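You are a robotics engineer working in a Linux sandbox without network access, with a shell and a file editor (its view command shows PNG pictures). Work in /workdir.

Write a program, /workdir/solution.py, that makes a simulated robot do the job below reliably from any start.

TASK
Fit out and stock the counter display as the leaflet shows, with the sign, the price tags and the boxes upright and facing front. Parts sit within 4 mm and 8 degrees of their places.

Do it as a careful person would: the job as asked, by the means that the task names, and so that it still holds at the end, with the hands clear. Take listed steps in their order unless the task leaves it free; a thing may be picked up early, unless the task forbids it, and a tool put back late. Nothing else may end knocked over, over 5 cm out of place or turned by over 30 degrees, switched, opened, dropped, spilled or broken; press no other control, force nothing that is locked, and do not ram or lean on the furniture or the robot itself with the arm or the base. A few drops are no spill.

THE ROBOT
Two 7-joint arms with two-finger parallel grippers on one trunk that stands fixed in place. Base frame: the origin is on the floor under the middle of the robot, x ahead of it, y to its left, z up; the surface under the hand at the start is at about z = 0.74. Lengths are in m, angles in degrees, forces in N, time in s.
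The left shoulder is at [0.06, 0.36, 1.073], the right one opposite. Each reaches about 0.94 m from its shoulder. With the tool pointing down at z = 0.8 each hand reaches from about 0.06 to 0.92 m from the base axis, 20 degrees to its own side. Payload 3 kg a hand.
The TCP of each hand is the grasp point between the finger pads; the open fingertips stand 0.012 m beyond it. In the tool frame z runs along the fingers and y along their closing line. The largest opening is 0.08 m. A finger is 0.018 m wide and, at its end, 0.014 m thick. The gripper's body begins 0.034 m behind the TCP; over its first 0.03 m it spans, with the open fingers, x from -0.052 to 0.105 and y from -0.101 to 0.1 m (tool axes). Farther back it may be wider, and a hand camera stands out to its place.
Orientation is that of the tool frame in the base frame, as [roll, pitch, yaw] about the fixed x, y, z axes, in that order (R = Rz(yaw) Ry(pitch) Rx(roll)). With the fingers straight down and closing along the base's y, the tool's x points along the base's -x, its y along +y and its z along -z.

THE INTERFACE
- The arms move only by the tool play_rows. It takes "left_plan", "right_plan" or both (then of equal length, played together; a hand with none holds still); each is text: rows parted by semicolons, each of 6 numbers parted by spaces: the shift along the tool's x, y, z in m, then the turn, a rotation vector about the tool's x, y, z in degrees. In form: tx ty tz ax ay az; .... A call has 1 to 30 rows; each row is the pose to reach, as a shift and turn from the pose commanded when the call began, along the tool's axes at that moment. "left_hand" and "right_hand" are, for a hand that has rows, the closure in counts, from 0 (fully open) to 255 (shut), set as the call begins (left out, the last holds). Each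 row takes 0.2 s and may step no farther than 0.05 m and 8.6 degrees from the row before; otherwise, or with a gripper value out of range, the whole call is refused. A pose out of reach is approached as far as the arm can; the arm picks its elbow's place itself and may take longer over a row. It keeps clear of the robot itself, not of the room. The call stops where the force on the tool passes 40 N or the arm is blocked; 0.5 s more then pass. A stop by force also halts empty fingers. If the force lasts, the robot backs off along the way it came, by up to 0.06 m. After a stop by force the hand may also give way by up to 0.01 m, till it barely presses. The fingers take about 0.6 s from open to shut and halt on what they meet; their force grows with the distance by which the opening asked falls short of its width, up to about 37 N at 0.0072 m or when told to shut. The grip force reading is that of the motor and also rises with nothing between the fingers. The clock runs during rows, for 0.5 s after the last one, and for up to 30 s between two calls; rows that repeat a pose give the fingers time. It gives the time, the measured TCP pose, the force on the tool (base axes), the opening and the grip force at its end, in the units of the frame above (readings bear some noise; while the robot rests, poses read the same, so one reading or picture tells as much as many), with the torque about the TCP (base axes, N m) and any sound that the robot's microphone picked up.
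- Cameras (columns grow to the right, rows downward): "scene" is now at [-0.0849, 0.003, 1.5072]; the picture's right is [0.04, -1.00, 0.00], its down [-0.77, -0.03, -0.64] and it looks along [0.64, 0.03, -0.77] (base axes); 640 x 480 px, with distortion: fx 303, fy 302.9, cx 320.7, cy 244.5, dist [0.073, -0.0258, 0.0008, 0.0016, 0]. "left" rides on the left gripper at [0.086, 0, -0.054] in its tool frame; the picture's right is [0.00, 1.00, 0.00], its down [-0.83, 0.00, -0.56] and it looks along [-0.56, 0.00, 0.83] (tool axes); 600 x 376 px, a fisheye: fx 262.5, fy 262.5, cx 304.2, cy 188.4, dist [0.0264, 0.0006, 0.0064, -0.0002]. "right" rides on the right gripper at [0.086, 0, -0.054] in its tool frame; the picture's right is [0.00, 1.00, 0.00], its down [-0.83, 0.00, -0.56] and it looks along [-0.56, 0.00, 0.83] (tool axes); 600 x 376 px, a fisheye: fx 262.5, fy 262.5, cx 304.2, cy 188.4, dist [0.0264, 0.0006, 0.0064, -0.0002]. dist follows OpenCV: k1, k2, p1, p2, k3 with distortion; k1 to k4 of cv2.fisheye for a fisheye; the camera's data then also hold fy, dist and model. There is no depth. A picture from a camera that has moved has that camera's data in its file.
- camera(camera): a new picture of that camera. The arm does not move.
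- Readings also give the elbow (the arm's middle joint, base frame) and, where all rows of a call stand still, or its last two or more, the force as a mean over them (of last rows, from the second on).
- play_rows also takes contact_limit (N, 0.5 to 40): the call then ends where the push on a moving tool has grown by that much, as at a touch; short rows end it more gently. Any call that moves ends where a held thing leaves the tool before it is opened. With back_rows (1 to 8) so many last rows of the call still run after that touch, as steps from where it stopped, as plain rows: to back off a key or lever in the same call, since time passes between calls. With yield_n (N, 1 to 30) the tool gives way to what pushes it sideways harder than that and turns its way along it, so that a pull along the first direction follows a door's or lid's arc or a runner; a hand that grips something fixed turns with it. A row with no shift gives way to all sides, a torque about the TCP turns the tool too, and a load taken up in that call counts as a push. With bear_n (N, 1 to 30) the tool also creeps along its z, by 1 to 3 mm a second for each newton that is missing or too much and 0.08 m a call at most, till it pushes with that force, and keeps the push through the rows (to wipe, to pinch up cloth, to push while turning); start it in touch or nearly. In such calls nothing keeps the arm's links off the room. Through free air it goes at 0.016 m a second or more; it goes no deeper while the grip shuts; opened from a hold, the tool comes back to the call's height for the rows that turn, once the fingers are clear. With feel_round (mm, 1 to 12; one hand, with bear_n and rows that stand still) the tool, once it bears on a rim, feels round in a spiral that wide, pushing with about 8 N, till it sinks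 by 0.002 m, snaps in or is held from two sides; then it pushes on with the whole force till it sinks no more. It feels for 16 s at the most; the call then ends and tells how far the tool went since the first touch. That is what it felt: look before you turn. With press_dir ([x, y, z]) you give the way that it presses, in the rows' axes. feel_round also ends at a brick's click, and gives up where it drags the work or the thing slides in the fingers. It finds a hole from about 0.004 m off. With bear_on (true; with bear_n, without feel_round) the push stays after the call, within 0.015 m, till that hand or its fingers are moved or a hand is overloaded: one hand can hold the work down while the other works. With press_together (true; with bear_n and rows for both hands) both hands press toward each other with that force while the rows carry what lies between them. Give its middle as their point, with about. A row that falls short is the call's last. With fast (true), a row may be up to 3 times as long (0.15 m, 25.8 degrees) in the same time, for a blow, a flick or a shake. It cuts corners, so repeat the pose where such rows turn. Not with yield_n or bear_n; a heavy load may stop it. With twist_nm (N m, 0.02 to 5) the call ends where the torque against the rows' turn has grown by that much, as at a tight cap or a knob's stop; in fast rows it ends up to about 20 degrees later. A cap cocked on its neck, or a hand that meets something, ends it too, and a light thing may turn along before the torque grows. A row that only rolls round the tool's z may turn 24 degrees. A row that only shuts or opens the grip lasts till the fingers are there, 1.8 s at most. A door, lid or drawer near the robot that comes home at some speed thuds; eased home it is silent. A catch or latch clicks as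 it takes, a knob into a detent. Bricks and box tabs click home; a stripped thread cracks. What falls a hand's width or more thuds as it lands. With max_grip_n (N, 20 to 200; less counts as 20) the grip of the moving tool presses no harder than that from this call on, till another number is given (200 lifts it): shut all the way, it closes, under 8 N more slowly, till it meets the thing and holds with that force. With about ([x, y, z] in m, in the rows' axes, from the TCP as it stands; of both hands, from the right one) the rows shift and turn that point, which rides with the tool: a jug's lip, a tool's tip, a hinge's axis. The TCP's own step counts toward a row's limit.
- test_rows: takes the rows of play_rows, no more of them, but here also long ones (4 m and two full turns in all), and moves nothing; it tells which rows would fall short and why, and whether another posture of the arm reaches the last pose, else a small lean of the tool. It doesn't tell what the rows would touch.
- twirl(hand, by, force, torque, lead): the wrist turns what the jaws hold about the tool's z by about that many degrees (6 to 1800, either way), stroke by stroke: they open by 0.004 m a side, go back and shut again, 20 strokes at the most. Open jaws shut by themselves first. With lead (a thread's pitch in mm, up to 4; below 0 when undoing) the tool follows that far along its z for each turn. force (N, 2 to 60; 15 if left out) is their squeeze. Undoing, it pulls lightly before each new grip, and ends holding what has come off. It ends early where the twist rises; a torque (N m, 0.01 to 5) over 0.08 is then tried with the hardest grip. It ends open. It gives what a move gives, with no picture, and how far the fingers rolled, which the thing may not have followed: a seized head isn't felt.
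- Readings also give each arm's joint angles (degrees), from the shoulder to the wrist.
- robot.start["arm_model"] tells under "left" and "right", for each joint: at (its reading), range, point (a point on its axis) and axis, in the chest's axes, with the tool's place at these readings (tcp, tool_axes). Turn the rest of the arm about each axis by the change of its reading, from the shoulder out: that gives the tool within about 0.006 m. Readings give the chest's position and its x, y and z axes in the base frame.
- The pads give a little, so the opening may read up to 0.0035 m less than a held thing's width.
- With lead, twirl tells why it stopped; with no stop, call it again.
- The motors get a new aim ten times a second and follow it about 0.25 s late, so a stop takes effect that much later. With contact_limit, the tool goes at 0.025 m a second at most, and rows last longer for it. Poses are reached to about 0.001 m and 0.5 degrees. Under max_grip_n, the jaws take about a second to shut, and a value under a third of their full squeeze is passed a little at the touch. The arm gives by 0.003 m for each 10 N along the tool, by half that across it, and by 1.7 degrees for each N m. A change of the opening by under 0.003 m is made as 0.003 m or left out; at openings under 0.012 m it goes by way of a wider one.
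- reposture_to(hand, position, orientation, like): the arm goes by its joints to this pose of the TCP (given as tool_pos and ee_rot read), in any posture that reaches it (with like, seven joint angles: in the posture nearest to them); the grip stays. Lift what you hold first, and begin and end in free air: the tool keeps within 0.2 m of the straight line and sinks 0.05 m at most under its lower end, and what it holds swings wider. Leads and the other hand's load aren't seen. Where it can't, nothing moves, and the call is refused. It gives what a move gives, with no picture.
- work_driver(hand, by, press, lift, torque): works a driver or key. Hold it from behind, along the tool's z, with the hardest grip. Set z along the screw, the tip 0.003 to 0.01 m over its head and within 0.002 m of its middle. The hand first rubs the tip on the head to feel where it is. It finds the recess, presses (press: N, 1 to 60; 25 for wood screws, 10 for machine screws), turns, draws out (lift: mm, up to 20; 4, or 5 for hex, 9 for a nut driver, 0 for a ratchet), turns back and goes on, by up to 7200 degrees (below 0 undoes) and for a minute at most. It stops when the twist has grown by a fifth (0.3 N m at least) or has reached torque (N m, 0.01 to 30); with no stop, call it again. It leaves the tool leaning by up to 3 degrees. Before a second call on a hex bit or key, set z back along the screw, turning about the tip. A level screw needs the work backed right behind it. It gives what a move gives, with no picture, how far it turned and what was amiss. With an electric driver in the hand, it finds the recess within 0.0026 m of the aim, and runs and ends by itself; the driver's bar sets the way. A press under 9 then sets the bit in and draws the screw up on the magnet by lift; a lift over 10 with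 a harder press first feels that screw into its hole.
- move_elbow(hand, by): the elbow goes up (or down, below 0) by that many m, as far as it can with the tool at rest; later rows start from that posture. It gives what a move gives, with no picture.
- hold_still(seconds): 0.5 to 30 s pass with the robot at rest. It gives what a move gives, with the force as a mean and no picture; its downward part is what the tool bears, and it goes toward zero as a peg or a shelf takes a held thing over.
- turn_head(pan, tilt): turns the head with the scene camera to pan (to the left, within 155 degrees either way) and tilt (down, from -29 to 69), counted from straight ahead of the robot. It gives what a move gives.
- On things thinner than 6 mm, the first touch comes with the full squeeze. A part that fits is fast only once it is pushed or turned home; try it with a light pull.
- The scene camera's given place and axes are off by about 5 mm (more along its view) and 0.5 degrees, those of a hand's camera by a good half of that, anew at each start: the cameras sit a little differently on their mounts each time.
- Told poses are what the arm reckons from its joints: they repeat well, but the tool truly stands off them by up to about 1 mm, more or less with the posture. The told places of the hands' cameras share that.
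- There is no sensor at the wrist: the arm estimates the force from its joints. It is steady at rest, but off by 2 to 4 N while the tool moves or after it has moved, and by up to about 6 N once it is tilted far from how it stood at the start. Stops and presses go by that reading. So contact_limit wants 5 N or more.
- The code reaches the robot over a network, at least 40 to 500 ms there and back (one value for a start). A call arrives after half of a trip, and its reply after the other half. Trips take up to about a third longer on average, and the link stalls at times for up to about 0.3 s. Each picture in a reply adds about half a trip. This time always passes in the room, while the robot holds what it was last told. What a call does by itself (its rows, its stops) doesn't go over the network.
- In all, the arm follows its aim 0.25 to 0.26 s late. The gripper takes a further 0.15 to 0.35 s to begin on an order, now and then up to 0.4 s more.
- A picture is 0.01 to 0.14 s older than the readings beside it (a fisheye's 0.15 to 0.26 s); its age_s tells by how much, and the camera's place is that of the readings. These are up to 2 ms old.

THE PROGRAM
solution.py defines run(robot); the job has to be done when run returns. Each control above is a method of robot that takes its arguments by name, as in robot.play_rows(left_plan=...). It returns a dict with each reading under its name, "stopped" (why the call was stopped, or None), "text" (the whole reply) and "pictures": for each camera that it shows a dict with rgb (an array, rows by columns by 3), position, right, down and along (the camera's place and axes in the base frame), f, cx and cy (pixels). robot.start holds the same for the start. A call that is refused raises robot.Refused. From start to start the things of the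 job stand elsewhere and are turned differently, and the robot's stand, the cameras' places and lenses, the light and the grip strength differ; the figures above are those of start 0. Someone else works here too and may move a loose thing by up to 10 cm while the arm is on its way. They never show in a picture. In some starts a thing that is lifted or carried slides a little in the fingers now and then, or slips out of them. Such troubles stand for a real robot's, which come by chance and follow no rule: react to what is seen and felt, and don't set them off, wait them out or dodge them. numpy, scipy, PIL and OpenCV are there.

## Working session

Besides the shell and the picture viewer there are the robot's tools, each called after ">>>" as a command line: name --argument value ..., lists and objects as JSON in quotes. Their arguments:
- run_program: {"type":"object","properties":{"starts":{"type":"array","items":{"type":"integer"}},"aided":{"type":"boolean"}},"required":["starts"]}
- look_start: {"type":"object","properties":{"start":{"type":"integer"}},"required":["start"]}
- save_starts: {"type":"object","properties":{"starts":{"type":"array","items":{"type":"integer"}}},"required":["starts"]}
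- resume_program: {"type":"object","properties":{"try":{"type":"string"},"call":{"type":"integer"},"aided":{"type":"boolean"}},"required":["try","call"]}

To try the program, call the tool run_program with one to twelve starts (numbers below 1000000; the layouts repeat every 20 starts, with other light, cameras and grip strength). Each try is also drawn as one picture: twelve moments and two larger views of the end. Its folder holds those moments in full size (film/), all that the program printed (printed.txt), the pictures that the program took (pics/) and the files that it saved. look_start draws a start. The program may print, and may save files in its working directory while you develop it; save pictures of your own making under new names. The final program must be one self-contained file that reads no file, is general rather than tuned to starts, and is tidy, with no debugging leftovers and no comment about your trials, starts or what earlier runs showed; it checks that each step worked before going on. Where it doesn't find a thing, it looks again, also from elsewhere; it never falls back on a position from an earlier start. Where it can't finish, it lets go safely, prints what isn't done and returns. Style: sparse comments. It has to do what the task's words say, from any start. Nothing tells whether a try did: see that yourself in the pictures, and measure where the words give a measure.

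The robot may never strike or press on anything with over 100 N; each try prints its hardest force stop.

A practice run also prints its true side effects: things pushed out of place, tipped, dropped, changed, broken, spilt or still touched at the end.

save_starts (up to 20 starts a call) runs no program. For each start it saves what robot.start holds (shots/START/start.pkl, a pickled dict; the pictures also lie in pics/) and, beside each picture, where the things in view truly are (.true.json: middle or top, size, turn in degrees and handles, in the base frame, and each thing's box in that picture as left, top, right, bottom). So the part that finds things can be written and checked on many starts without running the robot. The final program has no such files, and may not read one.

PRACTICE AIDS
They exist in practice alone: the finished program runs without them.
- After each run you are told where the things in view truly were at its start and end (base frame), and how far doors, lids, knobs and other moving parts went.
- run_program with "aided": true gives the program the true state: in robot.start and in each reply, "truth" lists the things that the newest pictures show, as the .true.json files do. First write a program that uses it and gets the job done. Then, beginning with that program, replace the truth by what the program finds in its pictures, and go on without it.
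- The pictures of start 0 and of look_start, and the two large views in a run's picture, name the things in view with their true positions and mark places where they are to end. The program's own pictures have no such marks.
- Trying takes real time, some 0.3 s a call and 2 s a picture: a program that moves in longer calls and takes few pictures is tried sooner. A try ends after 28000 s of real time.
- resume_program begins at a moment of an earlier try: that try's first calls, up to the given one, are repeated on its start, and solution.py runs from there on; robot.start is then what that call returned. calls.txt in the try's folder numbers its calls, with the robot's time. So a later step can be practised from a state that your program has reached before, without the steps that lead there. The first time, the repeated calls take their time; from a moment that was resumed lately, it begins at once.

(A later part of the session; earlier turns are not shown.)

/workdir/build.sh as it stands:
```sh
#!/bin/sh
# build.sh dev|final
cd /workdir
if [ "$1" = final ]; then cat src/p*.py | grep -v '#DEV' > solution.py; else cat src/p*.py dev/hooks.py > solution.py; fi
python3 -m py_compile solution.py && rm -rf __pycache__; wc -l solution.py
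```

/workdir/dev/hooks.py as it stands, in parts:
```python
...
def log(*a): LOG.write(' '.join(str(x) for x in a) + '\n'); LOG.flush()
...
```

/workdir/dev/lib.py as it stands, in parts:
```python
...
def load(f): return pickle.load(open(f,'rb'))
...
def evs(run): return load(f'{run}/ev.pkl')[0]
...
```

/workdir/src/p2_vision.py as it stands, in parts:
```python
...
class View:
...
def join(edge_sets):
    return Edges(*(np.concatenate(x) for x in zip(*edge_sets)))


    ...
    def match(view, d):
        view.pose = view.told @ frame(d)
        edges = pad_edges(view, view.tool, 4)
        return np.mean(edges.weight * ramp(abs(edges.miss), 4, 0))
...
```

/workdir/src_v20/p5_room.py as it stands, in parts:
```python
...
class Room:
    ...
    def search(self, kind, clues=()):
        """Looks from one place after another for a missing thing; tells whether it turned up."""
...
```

```bash
cd /workdir; cat dev/lib.py; cat dev/hooks.py; cat tmp/t40.py; python3 tmp/t40.py '041_*'
```

```text
import sys,pickle,glob,time
for f in sorted(glob.glob('/workdir/src/p*.py')): exec(compile(open(f).read(),f,'exec'))
np.set_printoptions(precision=2,suppress=True,linewidth=170)
def load(f): return pickle.load(open(f,'rb'))
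def tpose(t): return shift(*t['centre'])@turn('z',t['yaw'])
def tool_of(st,h): return frame(st[h+'_tool_pos'],Rotation.from_euler('xyz',st[h+'_ee_rot'],degrees=True).as_matrix())
def hand_of(name): return 'right' if name in('red','green','dr0','dr1','dr2','rackr') else 'left'
def dview(n,name,mounts=None):
    p=load(f'/workdir/data/{n}/{name}.pkl')
    if name=='scene': return View(p)
    h=hand_of(name); return View(p,mounts[h] if mounts else np.eye(4),None,h,p['state'][h+'_opening'])
KN={'header sign':SIGN,'shelf divider':DIVIDER,'mini cling film box':BOX,'mini cling film roll':SILVER,'snack bag roll':RED,**{c+' price tag':k for c,k in TAGS.items()}}
def truth(n): return load(f'/workdir/data/{n}/start.pkl')['truth']
def tdisp(TT):
    t=[t for t in TT if t['name']=='counter display'][0]; T=tpose(t); T[2,3]=TABLE; return T
def draw(v,solids,blockers=(),sc=2,creases=(0,1,2),flip=True,col=(0,0,255),im=None):
    if im is None:
        im=(np.clip(v.rgb*(0.6+0.4*v.usable[...,None])*190,0,255)).astype(np.uint8)[:,:,::-1]
        im=cv2.resize(im,None,fx=sc,fy=sc,interpolation=cv2.INTER_CUBIC)
    for s in solids:
        P=outline(s,v.eye,creases)[0]
        if len(P):
            for u in (v.project(P[~hidden(P,v.eye,blockers)])+0.5)*sc-0.5:
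                if abs(u).max()<5000: cv2.circle(im,(int(round(u[0])),int(round(u[1]))),1,col,-1)
    return np.ascontiguousarray(im[::-1,::-1]) if flip and v.fisheye else im
def tile(ims,cols,out='/workdir/tmp/a.png'):
    h=max(i.shape[0] for i in ims);w=max(i.shape[1] for i in ims)
    M=np.zeros(((len(ims)+cols-1)//cols*h,cols*w,3),np.uint8)
    for k,i in enumerate(ims): M[k//cols*h:k//cols*h+i.shape[0],k%cols*w:k%cols*w+i.shape[1]]=i
    cv2.imwrite(out,M)
def crop(v,solids,P,w=60,h=40,sc=5,more=()):
    im=draw(v,solids,sc=sc,flip=False); im=draw(v,more,sc=sc,flip=False,col=(0,255,0),im=im); u=v.project(np.array([P]))[0]*sc
    im=np.pad(im,((900,900),(900,900),(0,0))); x,y=int(u[0])+900,int(u[1])+900
    return np.ascontiguousarray(im[y-h*sc:y+h*sc,x-w*sc:x+w*sc][::-1,::-1])
def rview(run,n,ev=None):
    p=load(f'{run}/p{n:03d}.pkl'); p['rgb']=cv2.imdecode(p['png'],1); h=p['camera']
    if h=='scene': return View(p)
    st=p['state']
    if h+'_tool_pos' not in st: st=[r for r in load(f'{run}/ev.pkl')[1] if r[0]<=ev['call']][-1][3]
    return View(p,ev['mounts'][h] if ev else np.eye(4),ev['whites'].get(h) if ev else None,h,st[h+'_opening'])
KINDS={k.name:k for k in [DIVIDER,SIGN,BOX,GREEN,RED,SILVER,*TAGS.values()]}
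def evs(run): return load(f'{run}/ev.pkl')[0]
NAMES = {'sign': 'header sign', 'divider': 'shelf divider', 'box': 'mini cling film box', 'silver roll': 'mini cling film roll', 'red roll': 'snack bag roll'}
def true_of(e,pose,lim=0.02):
    name=NAMES.get(e['kind'],e['kind'].replace(' tag',' price tag'))
    c=[t for t in e['truth'] or [] if t['name']==name and norm(np.array(t['centre'])-pose[:3,3])<lim]
    return c[0] if c else None
def world(e,skip=True):
    ths=[Thing(KINDS[k],p) for i,(k,p) in enumerate(e['things']) if not(skip and i==e.get('index'))]
    return placed(e['display'],DISPLAY)+[t.solid for t in ths]
RUNS=sorted(glob.glob('/workdir/runs/01[01]_*'))
import os
def rawview(run,n,mounts,whites,R,call):
    p=load(f"{run}/p{n:03d}.pkl"); p['rgb']=cv2.imdecode(p['png'],1); h=p['camera']; st=p['state']
    if h=='scene': return View(p)
    if h+'_tool_pos' not in st: st=[r for r in R if r[0]<=call][-1][3]
    v=View(p,mounts[h],whites.get(h),h,st[h+'_opening']); v.reading=tool_of(st,h); return v
def recal(run,E,R):
    if not os.path.exists(run+'/recal.pkl'):
        e=E[0]; vs=[rawview(run,n,{h:np.eye(4) for h in HANDS},e['whites'],R,3) for n in range(2,8)]
        f,m=calibrate(vs,e['fit'][0],[Thing(KINDS[k],p).solid for k,p in e['things']]); pickle.dump((f.pose,m),open(run+'/recal.pkl','wb'))
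    return load(run+'/recal.pkl')
def each(whats,form=None,runs=None):
    for run in runs or RUNS:
        E,R=load(run+'/ev.pkl'); old=run.split('/')[-1]<'012'
        if old: disp,mounts=recal(run,E,R)
        for e in E:
            if e['what'] in whats and (form is None or KINDS[e['kind']].form in form):
                if old: e['mounts'],e['display']=mounts,disp
                e['run']=run; e['R']=R; e['E']=E
                yield e,rawview(run,e['pic'],e['mounts'],e['whites'],R,e['call'])


# ================= dev hooks
import pickle, time, traceback
LOG = open('log.txt', 'w'); REC = []; STATE = {'n': 0, 'truth': None, 'pic': None, 'calls': 0}
NAMES = {'sign': 'header sign', 'divider': 'shelf divider', 'box': 'mini cling film box', 'silver roll': 'mini cling film roll', 'red roll': 'snack bag roll'}
def log(*a): LOG.write(' '.join(str(x) for x in a) + '\n'); LOG.flush()
def fmt(v, d=1): return '[' + ' '.join('%.*f' % (d, x) for x in v) + ']'
UN = np.array([MM] * 3 + [DEG] * 3)
def vs_truth(kind, pose):
    name = NAMES.get(kind.name, kind.name.replace(' tag', ' price tag'))
    c = [t for t in STATE['truth'] or [] if t['name'] == name]
    if not c: return ''
    t = min(c, key=lambda t: norm(np.array(t['centre']) - pose[:3, 3])); e = apply(inv(level(pose)), t['centre']) / MM
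    if norm(e) > 130: return ''
    return 'true%s y%.0f t%s' % (fmt(e), (t['yaw'] - heading(pose) + 90) % 180 - 90, t['tilt'])
class Spy:
    def __init__(s, r): s.r = r; s.start = r.start; s.Refused = r.Refused; STATE['truth'] = r.start.get('truth')
    def __getattr__(s, name):
        f = getattr(s.r, name)
        def call(**kw):
            STATE['calls'] += 1
            try: r = f(**kw)
            except s.r.Refused as e: log('REFUSED', name, e); raise
            if r.get('truth'): STATE['truth'] = r['truth']
            if name == 'camera':
                STATE['n'] += 1; p = dict(r['pictures'][kw['camera']]); ok, png = cv2.imencode('.png', p.pop('rgb')); p['png'] = png
                p['state'] = {k: v for k, v in {**(REC[-1][3] if REC else s.start), **r}.items() if k not in ('pictures', 'text', 'arm_model')}; p['camera'] = kw['camera']
                pickle.dump(p, open('p%03d.pkl' % STATE['n'], 'wb'))
            elif name != 'test_rows':
                h = kw.get('hand') or ('left' if 'left_plan' in kw else 'right')
                REC.append((STATE['calls'], name, {k: v for k, v in kw.items()}, {k: v for k, v in r.items() if k != 'pictures'}))
                if name not in ('play_rows', 'turn_head'): log('   #%d' % STATE['calls'], name, h, r.get(h + '_joint angles'))
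                if r['stopped'] and 'contact_limit' not in kw: log('   #%d STOP' % STATE['calls'], r['stopped'][:250])
                extra = [l for l in r['text'].split('\n') if 'sound' in l.lower() or 'heard' in l.lower()]
                if extra: log('   #%d' % STATE['calls'], extra)
            return r
        return call
EV = []
def dev(what, room, *a):
    b = room.body; n = STATE['n']; ev = dict(what=what, pic=n, call=STATE['calls'], mounts=dict(b.mounts), whites=dict(b.whites), display=room.display,
        things=[(t.kind.name, t.pose.copy()) for t in room.things], truth=STATE['truth'])
    for x in a:
        if isinstance(x, Thing): ev['kind'] = x.kind.name; ev['pose'] = x.pose.copy(); ev['index'] = room.things.index(x) if x in room.things else None
        elif isinstance(x, Fit): ev['fit'] = tuple(x)
        elif isinstance(x, np.ndarray) and x.shape == (4, 4): ev['grip'] = x.copy()
    if what == 'measure' and room.on_display(a[1].pose): what = ev['what'] = 'post'
    elif what == 'measure': what = ev['what'] = 'pre'
    EV.append(ev); pre = '  %s p%d #%d' % (what, n, STATE['calls'])
    if what == 'calibrated':
        t = [t for t in STATE['truth'] or [] if t['name'] == 'counter display']
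        log(pre, '%.2f' % a[0].support, fmt(a[0].pose[:3, 3] / MM), '%.1f' % heading(a[0].pose), t and (t[0]['centre'], t[0]['yaw']))
    elif what == 'survey': log(pre, len(room.things), '; '.join(t.kind.name[:3] + vs_truth(t.kind, t.pose)[4:-3] for t in room.things))
    elif what == 'grasp':
        g = a[1]; z = g.grip[:3, 2]; ev['grasp'] = tuple(g._replace(thing=room.things.index(g.thing))); ev['place'] = a[0].name
        log('%s: %s c%.1f s%.0f cam%+d ln%.0f rl%.0f rel%s t=%.0f' % (a[0].name, g.hand[0], g.cost, g.grip[0, 3] / MM, np.sign(g.grip[0, 0]), np.arcsin(z[0]) / DEG, np.arctan2(z[1], -z[2]) / DEG, fmt(offset(room.display @ a[0].pose, g.release)[1:3] / MM, 0), b.reading['t']))
    elif what in ('pre', 'post', 'again', 'near', 'shown', 'hunt'):
        v, t, f = a; log(pre, 'sup%.2f' % f.support, fmt(offset(t.pose, f.pose) / UN), 'e%.2f' % f.ends, vs_truth(t.kind, f.pose), *['th%.0f n%d' % (np.arctan2(f.pose[2, 1], f.pose[2, 2]) / DEG, f.count)] * bool(t.kind.form == 'plate' and (t.toppled or what in ('hunt', 'shown'))))
    elif what in ('gripped', 'watch'):
        v, t, g = a[:3]; h = v.hand; T = b.tool(h) @ inv(g)
        if what == 'gripped': STATE['g0'] = g.copy()
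        log(pre, 'op%.1f' % (b.opening(h) / MM), 'F' + fmt(b.reading[h + '_ft_force']), vs_truth(t.kind, T), 'd' + fmt(offset(inv(STATE['g0']), inv(g)) / UN))
    elif what == 'slide': log(pre, 'm%.2f' % a[1], fmt((offset(np.eye(4), a[0]) / UN)[[0, 2, 4]]))
    elif what == 'sight': log(pre, 'sup%.2f/%d' % (a[0].support, a[0].count), fmt((offset(room.display, a[0].pose) / UN)[[0, 1, 2, 5]]))
    elif what == 'down': log(pre, 'short%.1f' % (a[2] / MM), 'F' + fmt(b.reading[a[0] + '_ft_force']), (b.reading['stopped'] or '')[:30], 'q' + fmt(b.reading[a[0] + '_joint angles'], 0))
    elif what == 'note': log(pre, *[x for x in a if isinstance(x, (str, int, float))])
def final(spy):
    if not STATE['truth']: return
    spy.turn_head(pan=0, tilt=50); spy.camera(camera='scene'); TT = STATE['truth']; D = EV[-1]['display'].copy(); worst = []
    td = [t for t in TT if t['name'] == 'counter display']
    if td: D[:2, 3] = td[0]['centre'][:2]
    for p in leaflet_steps():
        name = NAMES.get(p.kind.name, p.kind.name.replace(' tag', ' price tag')); S = D @ p.pose; c = [t for t in TT if t['name'] == name]
        if p.kind == GREEN: continue
        e = min([apply(inv(S), t['centre']) / MM for t in c] or [np.full(3, 99.)], key=norm); worst.append((norm(e), p.name, fmt(e)))
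    worst.sort(reverse=True); log('FINAL', sum(w[0] > 30 for w in worst), 'unseen;', '; '.join('%s %s' % w[1:] for w in [w for w in worst if w[0] < 30][:2]))
_run = run
def run(robot):
    t0 = time.time()
    try: spy = Spy(robot); _run(spy); final(spy)
    except Exception: log(traceback.format_exc()); print(traceback.format_exc()[-600:])
    pickle.dump((EV, REC), open('ev.pkl', 'wb')); log('real %.0f s cpu %.0f' % (time.time() - t0, time.process_time()))
exec(open('/workdir/dev/lib.py').read())
import collections
S=collections.defaultdict(list)
for run in sorted(sum([glob.glob('runs/'+a) for a in sys.argv[1:]],[])):
    E,R=load(run+'/ev.pkl')
    if 'Stopping' in open(run+'/printed.txt').read(): continue
    TTs=[e['truth'] for e in E if e['truth']]+[r[3].get('truth') for r in R[-3:] if r[3].get('truth')]
    D=E[-1]['display'].copy(); td=[t for t in TTs[-1] if t['name']=='counter display']
    if td: D[:2,3]=td[0]['centre'][:2]
    for p in leaflet_steps():
        if p.kind==GREEN: continue
        name=NAMES.get(p.kind.name,p.kind.name.replace(' tag',' price tag')); G=D@p.pose
        for TT in TTs[::-1]:
            c=[apply(inv(G),t['centre'])/MM for t in TT if t['name']==name]; c=[e for e in c if norm(e)<15]
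            if c: S[p.name].append((c[0],run[-2:])); break
for k,v in S.items():
    e=np.array([x[0] for x in v]); n=norm(e,axis=1); o=np.argsort(-n)[:3]
    print('%-20s n%2d mean%s sd%s'%(k,len(e),e.mean(0).round(1),e.std(0).round(1)),' '.join('%s:%.1f'%(v[i][1],n[i]) for i in o))
upper divider        n 9 mean[-0.7  0.   0.7] sd[0.7 0.4 0.1] 43:2.0 36:1.9 47:1.3
lower divider        n 9 mean[-0.3 -0.1  0.3] sd[0.7 0.4 0.1] 31:1.2 30:1.1 32:1.1
sign                 n 9 mean[ 0.9 -0.2  1.1] sd[0.3 0.5 0.1] 43:1.9 47:1.9 36:1.6
yellow tag           n 9 mean[-0.1 -0.7  0.1] sd[0.5 0.2 0.1] 32:1.2 34:1.0 35:1.0
green tag            n 9 mean[-0.3 -0.7  0.1] sd[0.3 0.4 0.1] 34:1.6 30:1.0 43:1.0
white tag            n 9 mean[-0.6 -0.5 -0.7] sd[0.5 0.5 0.1] 34:1.8 43:1.6 36:1.4
red tag              n 9 mean[ 0.1 -0.6 -0.7] sd[0.8 0.5 0.1] 47:1.7 29:1.5 30:1.4
box, back            n 9 mean[ 0.3 -0.4  0.2] sd[0.6 1.1 0.1] 32:3.3 36:1.5 31:1.3
box, front           n 9 mean[ 0.6 -1.2  0.2] sd[0.5 1.  0.1] 31:2.9 30:2.4 47:2.1
top box, back        n 9 mean[0.3 0.2 0.2] sd[0.8 1.  0.1] 35:2.1 47:1.9 43:1.6
top box, front       n 9 mean[0.2 0.  0.2] sd[0.5 0.8 0.1] 47:2.3 32:0.8 31:0.8
red roll, front      n 3 mean[-0.5 -1.5  0.4] sd[0.5 0.  0.1] 31:2.0 36:1.5 29:1.5
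silver roll, back    n 9 mean[0.1 0.4 0.3] sd[0.5 0.4 0.1] 47:1.5 36:1.1 30:0.8
silver roll, front   n 9 mean[-0.5 -1.3  0.3] sd[0.7 0.5 0.1] 30:2.2 32:2.0 31:1.9
silver roll, top     n 9 mean[ 0.2 -0.6 -0.4] sd[0.7 0.7 0.4] 29:1.7 36:1.6 43:1.4
red roll, back       n 4 mean[0.1 0.2 0.3] sd[1.6 0.7 0.1] 30:2.7 35:1.7 47:1.5
red roll, top        n 2 mean[-0.4 -0.7 -0.6] sd[0.  0.6 0. ] 34:1.4 32:0.7
```

```bash
cd /workdir; ls runs | tail -30; cat dev/anom.py; cat dev/resume.py; cat tmp/x3.py; df -h . | tail -1
```

```text
033_start105
034_start105
035_start105
036_start100
037_start112
037_start113
037_start114
037_start115
037_start116
037_start117
037_start118
037_start119
037_start120
037_start123
037_start127
037_start128
039_start117
040_start117
041_start129
041_start130
041_start131
041_start132
041_start133
041_start134
041_start135
041_start136
041_start137
041_start140
041_start143
041_start147
import sys,re,glob
import numpy as np
last=''
def vec(s): return np.array([float(x) for x in s.split()])
for run in sorted(sum([glob.glob('/workdir/runs/'+a) for a in sys.argv[1:]],[])):
    print('==',run.split('/')[-1]); head=cur=''
    for l in open(run+'/log.txt'):
        l=l.rstrip(); bad=False
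        if not l.startswith(' '):
            if re.match(r'[a-z ,]+: [lr] c',l): head=cur=l; continue
            bad=True
        if 'reposture' in l or 'hold_still' in l or ' STOP ' in l and 'held thing' in l or 'SETBACK stopped' in l or l.startswith('real'): continue
        w=l.split()[0] if l.split() else ''
        m=re.search(r'true\[([^\]]*)\] y(\S+) t(\S+)',l)
        if m and w in('pre','post','gripped','watch'):
            e=vec(m.group(1))
            if norm:=np.linalg.norm(e):
                if 'roll' in cur: bad|= (abs(e[0])>4 or abs(e[1])>3 or abs(e[2])>3) and norm<25
                else: bad|=abs(e).max()>2.9 or abs(float(m.group(2)))>2 or (float(m.group(3))>2 and w!='watch')
        if w in('pre','post'):
            m=re.search(r'sup(\S+) \[([^\]]*)\]',l); e=vec(m.group(2))
            bad|=float(m.group(1))<0.5 or abs(e[:3]).max()>(5 if w=='pre' else 4) or abs(e[3:]).max()>2.5
        if w in('shown',): bad=True
        if w=='again':
            m=re.search(r'sup(\S+) \[([^\]]*)\]',l); e=vec(m.group(2)); bad|=float(m.group(1))<0.55 or abs(e[:3]).max()>4.5 or abs(e[3:]).max()>2.5
        if w=='near':
            m=re.search(r'sup(\S+) \[([^\]]*)\] e(\S+)',l); e=vec(m.group(2)); bad|=float(m.group(1))<0.42 or float(m.group(3))<0.3 or np.linalg.norm(e[:3])>4
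        if w=='slide':
            m=re.search(r' m(\S+) \[([^\]]*)\]',l); bad|=abs(vec(m.group(2))).max()>3 and float(m.group(1))>0.6
        if w=='watch': bad|=abs(vec(re.search(r' d\[([^\]]*)\]',l).group(1))).max()>3.5
        if w=='sight': bad|=float(re.search(r'sup([\d.]+)',l).group(1))<0.4
        if w=='down': bad|=float(re.search(r'short(\S+)',l).group(1))>4.5
        if w=='note' and ' off ' in l: bad=np.linalg.norm(vec(re.search(r'off \[([^\]]*)',l).group(1))[:3])>2.8
        elif w in('note',) or 'STOP' in l or 'REFUSED' in l or w.startswith('#'): bad=True
        if bad:
            if head: print(head); head=''
            l=l.replace('; the commanded pose is now the measured one','')
            if l[l.find('#'):]!=last[last.find('#'):]: print(l[:150])
            last=l
"""python3 dev/resume.py TEST.py RUN:CALL [RUN:CALL ...] -> solution.py that goes on from those moments (practice only)"""
import sys,base64,zlib,subprocess
exec(open('/workdir/dev/lib.py').read())
states=[]
for a in sys.argv[2:]:
    name,call=a.split(':'); call=int(call); run='/workdir/runs/'+name; n=name.split('start')[1]
    E,R=load(run+'/ev.pkl'); e=[e for e in E if e['call']<=call][-1]
    nxt=[x for x in E if x['call']>call]
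    if nxt and nxt[0]['what'] in ('grasp','note','post','pre'): e=nxt[0]
    st=load(f'/workdir/shots/{n}/start.pkl'); st={k:v for k,v in st.items()}
    st['pictures']={h:{**p,'rgb':np.full((376,600,3),128,np.uint8)} for h,p in st['pictures'].items() if h!='scene'}
    rd={}
    for r in R:
        if r[0]<=call: rd.update(r[3])
    first=[x for x in E if x['what']=='grasp'][0]
    states.append(dict(start=st,t=rd['t'],reading=rd,display=e['display'],mounts=e['mounts'],whites=e['whites'],things=e['things'],first=first['things'],place=[x['place'] for x in E if x['what']=='grasp' and x['call']<=call][-1],tool=rd['left_tool_pos']+rd['right_tool_pos']))
blob=base64.b64encode(zlib.compress(pickle.dumps(states))).decode()
subprocess.run(['/workdir/build.sh','dev'])
open('/workdir/solution.py','a').write('''

import base64, zlib
STATES = pickle.loads(zlib.decompress(base64.b64decode(%r)))
KINDS = {k.name: k for k in [DIVIDER, SIGN, BOX, GREEN, RED, SILVER, *TAGS.values()]}
def restore(robot):
    s = min(STATES, key=lambda s: abs(s['t'] - robot.start['t']) + 100 * norm(np.array(s['tool']) - (robot.start['left_tool_pos'] + robot.start['right_tool_pos'])))
    robot.start = {**s['start'], **s['reading'], **{k: v for k, v in robot.start.items() if k != 'pictures'}, 'arm_model': s['start']['arm_model'], 'chest position': s['start']['chest position'], 'chest axes': s['start']['chest axes']}
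    job = Job(robot); room = job.room; job.body.mounts, job.body.whites, room.display = s['mounts'], s['whites'], s['display']
    room.things = [Thing(KINDS[k], p) for k, p in s['things']]
    room.rack = [x for k, p in s['first'] if KINDS[k].form == 'plate' for x in holder(Thing(KINDS[k], p))]
    job.emptied = [Thing(KINDS[k], p) for k, p in s['first'] if not any(norm(t.pose[:3, 3] - p[:3, 3]) < 0.01 for t in room.things)]
    for place in job.steps:
        if place.name == s['place']: break
        job.done[place.name] = min((t for t in room.things if t.kind == place.kind), key=lambda t: norm((t.pose - room.display @ place.pose)[:3, 3]))
    return job, s
def place_of(job, name): return [p for p in job.steps if p.name == name][0]
def true_err(job, name):
    p = place_of(job, name); return vs_truth(p.kind, job.room.display @ p.pose)
'''%blob+open(sys.argv[1]).read()+'''
def run(robot):
    try: spy = Spy(robot); job, s = restore(spy); test(job, s, spy)
    except Exception: log(traceback.format_exc()); print(traceback.format_exc()[-900:])
    pickle.dump((EV, REC), open('ev.pkl', 'wb'))
''')
def test(job, s, spy):
    body, room = job.body, job.room
    old = dict(body.mounts); log(fmt(room.display[:3, 3] / MM), body.whites)
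    room.find_display()
    log(body.whites)
    for h in HANDS: log(h, fmt(offset(np.eye(4), old[h]) / UN, 2), fmt(offset(np.eye(4), body.mounts[h]) / UN, 2))
    job.fulfil(place_of(job, 'silver roll, top'))
/dev/vda        252G   12G   70G  15% /
```

```bash
cd /workdir; grep -n "silver roll, back" -A40 runs/041_start137/log.txt | cut -c1-170 | head -70; echo; grep -n "red roll, back" -A22 runs/041_start130/log.txt | cut -c1-170 | head -50
```

```text
232:silver roll, back: r c11.5 s-57 cam-1 ln8 rl32 rel[-9 11] t=1190
233-  pre p113 #563 sup0.98 [-1.1 1.6 -0.0 0.0 0.1 0.0] e0.97 true[-0.9 -0.5 0.2] y-0 t75
234-  near p114 #569 sup0.98 [0.0 0.1 0.0 -0.0 0.0 -0.0] e0.94 true[-0.9 -0.5 0.2] y-0 t75
235-  gripped p115 #575 op45.8 F[-1.2 0.5 0.6] true[-1.0 -0.5 0.5] y-0 t75 d[0.0 0.0 -0.0 0.0 -0.0 0.0]
236-  slide p116 #577 m0.76 [-0.9 2.2 11.8]
237-  watch p116 #577 op45.8 F[1.2 2.3 -2.1] true[-0.8 -0.1 2.8] y0 t74 d[-0.9 0.3 -13.5 -0.0 11.8 0.3]
238-  slide p117 #581 m0.58 [-2.0 -7.0 6.4]
239-  watch p117 #581 op45.8 F[-1.3 0.8 0.7] true[-1.0 0.8 -2.2] y2 t43 d[-0.9 0.3 -13.5 -0.0 11.8 0.3]
240-  sight p117 #581 sup0.63/651 [-1.0 -1.7 0.7 -0.1]
241-  down p117 #585 short1.2 F[-0.2 3.0 -0.8]  q[43 60 21 69 -61 71 -175]
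242-   #589 reposture_to right [48.3, 31.2, 2.9, 92.8, -2.0, 55.9, -188.1]
243-   #590 hold_still right [48.3, 31.2, 2.9, 92.8, -2.1, 55.9, -188.0]
244-  post p118 #592 sup0.92 [-4.4 0.6 0.0 0.0 0.1 0.0] e0.82 true[1.2 -0.1 0.2] y-0 t83
245-   #595 reposture_to right [-45.9, -34.8, 0.6, 140.0, 0.4, 74.8, -45.7]
246-   #596 hold_still right [-45.8, -34.8, 0.5, 140.0, 0.3, 74.7, -45.7]
247-  again p119 #598 sup0.84 [-4.4 0.8 0.5 -0.0 0.1 0.0] e0.46 true[1.2 -0.2 -0.4] y-0 t83
248-  note p119 #598 off [-4.3 0.9 0.5 -0.0 0.1 0.0] true[-3.1 0.7 0.2] y-0 t83
249-  post p120 #600 sup0.90 [1.9 0.5 0.1 0.0 -0.0 0.1] e0.59 true[-0.7 -0.7 -0.4] y-0 t83
250-  note p120 #600 SETBACK no hand can take it there
251-   #602 reposture_to left [-46.0, -34.7, 0.8, 140.3, 0.5, 74.3, -45.5]
252-   #603 hold_still right [-45.8, -34.8, 0.5, 140.0, 0.3, 74.7, -45.6]
253-   #606 reposture_to right [48.0, 31.8, 3.2, 91.5, -2.0, 56.8, -188.2]
254-   #607 hold_still right [48.0, 31.8, 3.3, 91.5, -2.1, 56.8, -188.2]
255-  post p121 #608 sup0.92 [-2.0 -0.6 -0.1 -0.0 0.2 -0.0] e0.85 true[1.3 -0.1 -0.4] y-0 t83
256-  note p121 #608 off [-4.3 0.8 0.5 -0.0 0.3 0.1] true[-3.1 0.7 0.2] y-0 t83
257-   #611 reposture_to right [-45.6, -35.1, 0.5, 140.5, 0.3, 74.1, -45.7]
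258-   #612 hold_still right [-45.6, -35.1, 0.4, 140.5, 0.2, 74.1, -45.7]
259-   #614 reposture_to left [20.3, 7.2, 3.0, 128.1, -0.1, 44.7, 23.4]
260-   #615 hold_still right [-45.6, -35.1, 0.4, 140.5, 0.2, 74.1, -45.7]
261-  post p122 #616 sup0.92 [2.2 0.4 0.1 -0.0 -0.1 0.1] e0.63 true[-0.9 -0.5 -0.4] y-1 t83
262-  note p122 #616 SETBACK no hand can take it there
263-   #618 reposture_to left [-45.9, -34.7, 0.8, 140.1, 0.4, 74.5, -45.6]
264-   #619 hold_still right [-45.6, -35.1, 0.4, 140.5, 0.2, 74.1, -45.7]
265-   #622 reposture_to right [48.0, 32.0, 3.1, 91.1, -1.2, 56.9, -188.6]
266-   #623 hold_still right [48.0, 32.1, 3.1, 91.1, -1.4, 56.9, -188.5]
267-  post p123 #624 sup0.86 [-2.0 -0.5 -0.0 0.0 0.1 -0.1] e0.72 true[1.1 -0.1 -0.4] y-0 t83
268-  note p123 #624 off [-4.2 0.8 0.5 -0.0 0.4 0.0] true[-3.1 0.7 0.2] y-0 t83
269-   #627 reposture_to right [-46.1, -34.7, 1.0, 139.7, 0.1, 75.3, -45.5]
270-   #628 hold_still right [-46.0, -34.7, 0.9, 139.7, 0.1, 75.3, -45.4]
271-   #630 reposture_to left [21.8, 7.1, 1.6, 127.9, -0.6, 45.1, 24.2]
272-   #631 hold_still right [-46.0, -34.6, 0.9, 139.5, 0.1, 75.3, -45.4]
--
337:FINAL 4 unseen; silver roll, back [-2.7 0.8 0.2]; sign [1.3 -1.1 1.0]
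338-real 1569 s cpu 353

222:red roll, back: l c6.6 s65 cam+1 ln-7 rl32 rel[-4 11] t=1056
223-  pre p102 #527 sup0.79 [1.5 -0.9 -0.2 -0.0 0.5 -0.1] e0.51 true[-3.6 1.1 0.5] y-0 t75
224-  near p103 #533 sup0.80 [-3.1 0.4 -0.1 0.0 -0.0 0.0] e0.93 true[-0.6 0.7 0.5] y-0 t75
225-  gripped p104 #539 op41.7 F[-0.3 -1.4 -1.3] true[-2.5 1.3 0.5] y1 t74 d[-0.0 0.0 0.0 0.0 -0.0 0.0]
226-  slide p105 #541 m0.95 [0.0 0.0 0.0]
227-  watch p105 #541 op41.7 F[-0.6 -1.2 -3.4] true[-3.1 1.0 0.1] y1 t74 d[-0.0 0.0 0.0 0.0 -0.0 0.0]
228-  slide p106 #545 m0.86 [0.0 0.0 0.0]
229-  watch p106 #545 op41.6 F[-1.5 -3.2 -1.7] true[-2.9 -0.1 0.4] y1 t46 d[-0.0 0.0 0.0 0.0 -0.0 0.0]
230-  sight p106 #545 sup0.69/674 [-0.5 -0.5 0.3 -0.1]
231-  down p106 #549 short1.3 F[-0.7 -1.5 1.6]  q[22 53 34 92 -81 51 -169]
232-   #553 reposture_to left [39.6, 29.6, 2.4, 94.1, -1.5, 56.4, -178.4]
233-   #554 hold_still right [-18.0, -37.7, -21.8, 140.0, -13.1, 75.9, -32.5]
234-  post p107 #556 sup0.72 [3.2 -1.5 0.2 0.0 0.2 -0.2] e0.97 true[-0.9 0.8 0.1] y-0 t61
235-  again p108 #560 sup0.74 [2.8 -1.8 0.3 -0.0 0.2 -0.1] e0.83 true[-0.6 1.0 0.0] y-0 t61
236-  note p108 #560 off [2.9 -1.7 0.3 -0.0 0.2 -0.1] true[2.3 -0.7 0.3] y-0 t61
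237:red roll, back: l c16.2 s69 cam+1 ln-0 rl31 rel[-2 10] t=1152
238-  post p109 #564 sup0.82 [0.6 0.8 0.1 -0.0 0.2 0.4] e0.93 true[-1.2 0.2 -0.1] y-1 t61
239-  near p110 #572 sup0.89 [-0.3 -0.6 -0.0 0.0 -0.0 -0.2] e0.11 true[-0.9 0.8 -0.1] y-0 t61
240-   #574 reposture_to left [39.7, 29.4, 2.7, 94.5, -1.9, 55.9, -179.3]
241-   #575 hold_still right [-19.1, -37.4, -21.0, 140.1, -12.7, 75.7, -33.2]
242-  post p111 #577 sup0.66 [-0.3 -0.1 0.1 -0.0 0.1 -0.5] e1.00 true[-0.8 0.3 -0.2] y0 t61
243-  near p112 #583 sup0.85 [0.2 -0.4 -0.0 -0.0 -0.0 0.3] e0.22 true[-1.1 0.7 -0.1] y-0 t61
244-  note p112 #585 SETBACK the fingers met something
245-  post p113 #588 sup0.72 [-0.0 -0.3 0.1 0.0 0.0 0.1] e0.98 true[-0.8 0.6 -0.2] y-0 t61
246-  note p113 #588 off [3.1 -1.3 0.5 -0.0 0.5 -0.2] true[2.3 -0.7 0.3] y-0 t61
247:red roll, back: r c20.6 s65 cam+1 ln0 rl28 rel[-1 12] t=1247
248-  post p114 #592 sup0.78 [-0.2 -1.1 0.0 0.0 0.2 0.1] e1.00 true[-0.6 1.7 -0.2] y-0 t61
249-  near p115 #598 sup0.89 [-0.1 0.3 0.0 -0.0 -0.0 0.2] e0.90 true[-0.5 1.4 -0.2] y-0 t61
250-  note p115 #600 SETBACK the fingers met something
251-   #602 reposture_to right [-45.5, -35.4, 0.6, 140.7, 0.2, 74.3, -45.0]
252-   #603 hold_still right [-45.4, -35.4, 0.6, 140.7, 0.2, 74.3, -44.9]
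253-  post p116 #606 sup0.74 [0.1 1.1 -0.0 -0.0 0.0 -0.2] e0.98 true[-0.7 0.6 -0.2] y0 t60
254-  note p116 #606 off [3.0 -1.3 0.5 -0.0 0.7 -0.3] true[2.3 -0.7 0.3] y-0 t60
255-   #610 reposture_to right [27.1, 11.6, 1.0, 121.4, 0.2, 47.2, 27.9]
256-   #611 hold_still right [27.0, 11.6, 1.1, 121.4, 0.1, 47.3, 27.9]
257-  post p117 #613 sup0.76 [0.2 -0.6 0.0 0.0 -0.0 0.5] e0.97 true[-0.8 1.2 -0.3] y-1 t60
258-  note p117 #613 SETBACK no hand can take it there
259-   #615 reposture_to right [-46.0, -34.7, 1.0, 140.0, 0.5, 74.7, -45.5]
260-   #616 hold_still right [-45.9, -34.7, 0.9, 140.0, 0.5, 74.7, -45.5]
261-  post p118 #619 sup0.69 [-0.1 0.7 0.0 0.0 0.0 -0.5] e1.00 true[-0.8 0.5 -0.3] y-0 t60
262-  note p118 #619 off [3.1 -1.2 0.5 -0.0 0.7 -0.3] true[2.3 -0.7 0.3] y-0 t60
263-red roll, front: r c3.7 s50 cam+1 ln-0 rl12 rel[-7 9] t=1393
264-  pre p119 #623 sup0.92 [-1.5 -0.7 -0.1 -0.0 0.1 0.1] e1.00 
265-  near p120 #629 sup0.78 [-0.3 0.2 -0.1 -0.0 -0.0 -0.0] e0.71 
266-  gripped p121 #635 op41.6 F[1.0 1.9 0.5]  d[0.0 -0.0 0.0 0.0 0.0 -0.0]
267-  slide p122 #637 m0.98 [0.0 0.0 0.0]
268-  watch p122 #637 op41.6 F[0.5 0.4 -3.3]  d[0.0 -0.0 0.0 0.0 0.0 -0.0]
269-  slide p123 #639 m0.86 [0.1 0.0 0.2]
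--
341:FINAL 2 unseen; red roll, back [2.7 -0.5 0.3]; box, front [0.4 -2.3 0.2]
```

```bash
cd /workdir; cat > tmp/t50.py <<'E'
exec(open('/workdir/dev/lib.py').read())
rows=[]
for run in sorted(glob.glob('runs/03[07]_*')+glob.glob('runs/041_*')+glob.glob('runs/02[0-9]_*')):
    if not os.path.exists(run+'/ev.pkl'): continue
    for e in evs(run):
        if e['what']=='sight':
            f=e['fit']; rows.append((f[1],f[2],f[2]/max(f[1],1e-9),run[-12:],e['pic']))
rows.sort()
print(len(rows))
for r in rows[:25]: print('%.2f %d %.0f %s %d'%r)
n=np.array([r[2] for r in rows]); print(np.percentile(n,[0,1,5,25,50,75,100]))
E
python3 tmp/t50.py
```

```text
1367
0.08 27 319 041_start140 140
0.26 366 1423 037_start117 17
0.33 76 231 041_start140 78
0.34 96 286 041_start140 134
0.34 127 374 041_start147 58
0.34 203 590 029_start106 131
0.35 223 646 041_start130 149
0.35 77 223 041_start147 155
0.35 179 508 029_start108 78
0.38 272 722 041_start129 84
0.39 621 1599 s/026_start1 17
0.39 133 337 029_start107 159
0.40 274 684 029_start108 60
0.40 264 656 029_start106 100
0.41 282 684 029_start111 96
0.41 258 624 037_start123 104
0.42 275 658 041_start132 98
0.42 270 639 029_start105 99
0.44 300 684 037_start112 97
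0.44 278 630 029_start108 134
0.44 268 606 /024_start86 98
0.45 139 312 037_start128 132
0.45 332 737 037_start115 91
0.45 421 927 037_start123 17
0.45 116 255 /024_start99 29
[ 137.    228.28  365.3   514.    644.    777.5  1668.  ]
```

```bash
cd /workdir; cat > tmp/t51.py <<'E'
import re,glob,numpy as np,pickle
def vec(s): return np.array([float(x) for x in s.split()])
n=0
for run in sorted(glob.glob('runs/0[2-4]*')):
    try: L=open(run+'/log.txt').read().split('\n')
    except: continue
    cur=None; blocks=[]
    for l in L:
        if re.match(r'[a-z ,]+: [lr] c',l): cur=[l]; blocks.append(cur)
        elif cur: cur.append(l)
    for b in blocks:
        if 'roll, back' not in b[0]: continue
        sl=[(float(m.group(1)),vec(m.group(2))) for l in b for m in [re.search(r'slide .* m(\S+) \[([^\]]*)\]',l)] if m]
        off=[re.search(r'off (\[[^\]]*\]) *(true\[[^\]]*\])?',l) for l in b if ' off ' in l]
        if not sl: continue
        n+=1
        t=vec(off[0].group(2)[5:-1]) if off and off[0].group(2) else None
        m=vec(off[0].group(1)[1:-1])[:3] if off else None
        if max(abs(s[1]).max() for s in sl)>2 or min(s[0] for s in sl)<0.6 or (t is not None and abs(t[0])>2) or (m is not None and abs(m[0])>2.5):
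            print(run[5:],b[0][:48],' '.join('m%.2f%s'%(a,str(v).replace('  ',' ')) for a,v in sl),'meas',m,'true',t)
print(n)
E
python3 tmp/t51.py; python3 - <<'E'
import pickle
E,R=pickle.load(open('/workdir/runs/041_start137/ev.pkl','rb'))
for r in R:
    if 570<=r[0]<=586: print(r[0],r[1],r[3].get('right_grasp_force'),r[3].get('right_opening'),r[3]['t'])
E
```

```text
024_start86 red roll, back: r c6.3 s71 cam+1 ln-0 rl28 rel[- m0.96[-0. -0. -0.1] m0.73[-1.1 2.  6.2] meas None true None
024_start86 silver roll, back: l c11.7 s-75 cam-1 ln-7 rl32  m0.98[0. 0. 0.] m0.73[-0.2 0.7 5. ] meas None true None
024_start91 green roll, back: r c1.6 s39 cam+1 ln-0 rl1 rel[ m0.77[0. 0. 0.1] m0.54[ 0.2 -0.1 -0. ] m0.77[-0. -0.  0.1] meas None true None
024_start92 green roll, back: r c2.6 s71 cam+1 ln-0 rl7 rel[ m0.63[ 0.  0. -0.1] m0.52[0.2 0.1 0.2] meas None true None
024_start92 red roll, back: r c6.0 s72 cam+1 ln-0 rl28 rel[- m0.98[0. 0. 0.] m0.66[-0.2 1.1 5.8] meas None true None
024_start94 green roll, back: r c1.9 s39 cam+1 ln0 rl0 rel[0 m0.82[ 0.1 -0.1 0.1] m0.58[ 0.1 -0.2 0. ] meas None true None
029_start102 silver roll, back: l c10.9 s-64 cam-1 ln1 rl29 r m0.96[0. 0. 0.] m0.77[-0.7 -0.5 3.1] meas None true None
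029_start105 silver roll, back: l c9.6 s-68 cam-1 ln-1 rl33 r m0.47[-3.7 -1.5 17.3] m0.50[ -0.7 -10.  2.8] meas None true None
037_start112 green roll, back: r c2.5 s60 cam+1 ln-3 rl4 rel[ m0.60[-0.3 -0.1 -0.3] m0.57[-0.2 0. -0.2] meas [-1.8  1.6  0.1] true None
037_start114 green roll, back: r c1.7 s39 cam+1 ln-0 rl0 rel[ m0.71[0. 0. 0.] m0.58[0.1 0.2 0.1] meas [-0.3  0.6  0.1] true None
037_start116 green roll, back: r c1.6 s41 cam+1 ln-0 rl1 rel[ m0.75[0. 0.1 0.2] m0.54[0. 0.3 0.1] meas [-0.  -0.1  0. ] true None
037_start117 green roll, back: r c1.5 s41 cam+1 ln-0 rl1 rel[ m0.70[-0.  0.1 0.2] m0.52[-0.1 0.8 0.6] meas [-0.1  0.3  0.1] true None
037_start117 red roll, back: l c6.3 s69 cam+1 ln-0 rl27 rel[- m0.96[0. 0. 0.] m0.86[0. 0. 0.] meas [2.2 0.5 0.1] true [4.  0.7 0.3]
037_start117 silver roll, back: r c9.2 s-68 cam-1 ln0 rl33 re m0.97[0. 0. 0.] m0.89[0. 0. 0.] meas [-1.7  1.2  0.1] true [-2.4  1.   0.3]
037_start119 green roll, back: r c2.0 s45 cam+1 ln-0 rl3 rel[ m0.89[0. 0. 0.] m0.75[ 0.3 -0.3 2.5] meas [-1.3  0.1  0. ] true None
037_start123 green roll, back: r c1.9 s37 cam+1 ln-2 rl3 rel[ m0.77[0. 0. 0.] m0.59[0.2 0. 0. ] meas [-0.7  0.4 -0. ] true None
037_start123 red roll, back: l c6.0 s66 cam+1 ln-7 rl31 rel[- m0.93[0. 0. 0.] m0.82[0. 0. 0.] meas [ 1.8 -2.2  0.1] true [ 2.3 -2.5  0.4]
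037_start123 silver roll, back: l c8.0 s-66 cam-1 ln1 rl32 re m0.96[0. 0. 0.] m0.71[-1.1 0.8 3.4] meas [-0.2 -1.1  0.1] true [-0.6 -2.   0.4]
037_start128 green roll, back: r c2.3 s-68 cam-1 ln2 rl9 rel[ m0.61[0. 0. 0.] m0.53[ 0.1 0. -0. ] meas None true None
041_start130 red roll, back: l c6.6 s65 cam+1 ln-7 rl32 rel[- m0.95[0. 0. 0.] m0.86[0. 0. 0.] meas [ 2.9 -1.7  0.3] true [ 2.3 -0.7  0.3]
041_start134 green roll, back: r c1.6 s38 cam+1 ln-0 rl0 rel[ m0.83[0. 0. 0.] m0.55[ 0.2 -0.1 1.5] meas [-2.   0.9  0. ] true None
041_start134 red roll, back: r c6.2 s68 cam+1 ln0 rl27 rel[-6 m0.89[-0.3 0.2 4.5] m0.52[-1.6 5.2 14.2] meas [1.3 0.4 0. ] true None
041_start135 green roll, back: r c1.5 s40 cam+1 ln-0 rl0 rel[ m0.94[ 0.1 -0.  0.1] m0.76[ 0.4 -0.4 2.1] meas [-1.8  0.2  0. ] true None
041_start135 silver roll, back: l c10.4 s-68 cam-1 ln-4 rl32  m0.88[ 0. -0.  2.3] m0.82[0.1 0.2 3. ] meas [1.2 0.8 0.1] true [ 1.6 -0.   0.3]
041_start136 green roll, back: r c1.6 s41 cam+1 ln0 rl0 rel[0 m0.76[ 0. -0. 0.] m0.58[0.1 0.3 0.3] meas [-0.1 -0.4  0. ] true None
041_start137 silver roll, back: r c11.5 s-57 cam-1 ln8 rl32 r m0.76[-0.9 2.2 11.8] m0.58[-2. -7.  6.4] meas [-4.3  0.9  0.5] true [-3.1  0.7  0.2]
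041_start140 red roll, back: r c6.0 s-69 cam-1 ln-1 rl24 rel[ m0.97[0. 0. 0.] m0.90[ 0.1 -0.1 -0.1] meas [-0.6 -0.2  0.3] true [-2.5 -1.5  0.2]
041_start140 silver roll, back: l c9.6 s-55 cam-1 ln11 rl32 r m0.48[ 0.8 -12.1 -3.2] m0.71[-1.1 -8.  1.7] m0.76[-0.8 -2.3 2.9] meas [ 0.1 -1.1  0. ] true [-0.6 -0.5  0.2]
041_start143 green roll, back: r c1.7 s39 cam+1 ln-1 rl0 rel[ m0.80[0. 0. 0.] m0.56[0. 0.1 0. ] meas [-1.1 -0.2  0. ] true None
131
570 play_rows 0.1 0.0718 1238.0
571 play_rows 0.2 0.0718 1239.4
572 play_rows 0.1 0.0718 1240.8
573 play_rows 0.1 0.0718 1242.1
574 play_rows 20.5 0.0458 1244.6
576 play_rows 19.9 0.0458 1247.9
578 play_rows 20.1 0.0458 1253.2
579 play_rows 20.3 0.0458 1256.9
580 play_rows 20.4 0.0458 1260.7
582 play_rows 20.1 0.0458 1263.2
583 play_rows 20.2 0.0458 1264.6
584 play_rows 20.4 0.0458 1265.9
585 play_rows 20.3 0.0458 1271.1
586 play_rows 0.0 0.0541 1273.2
```

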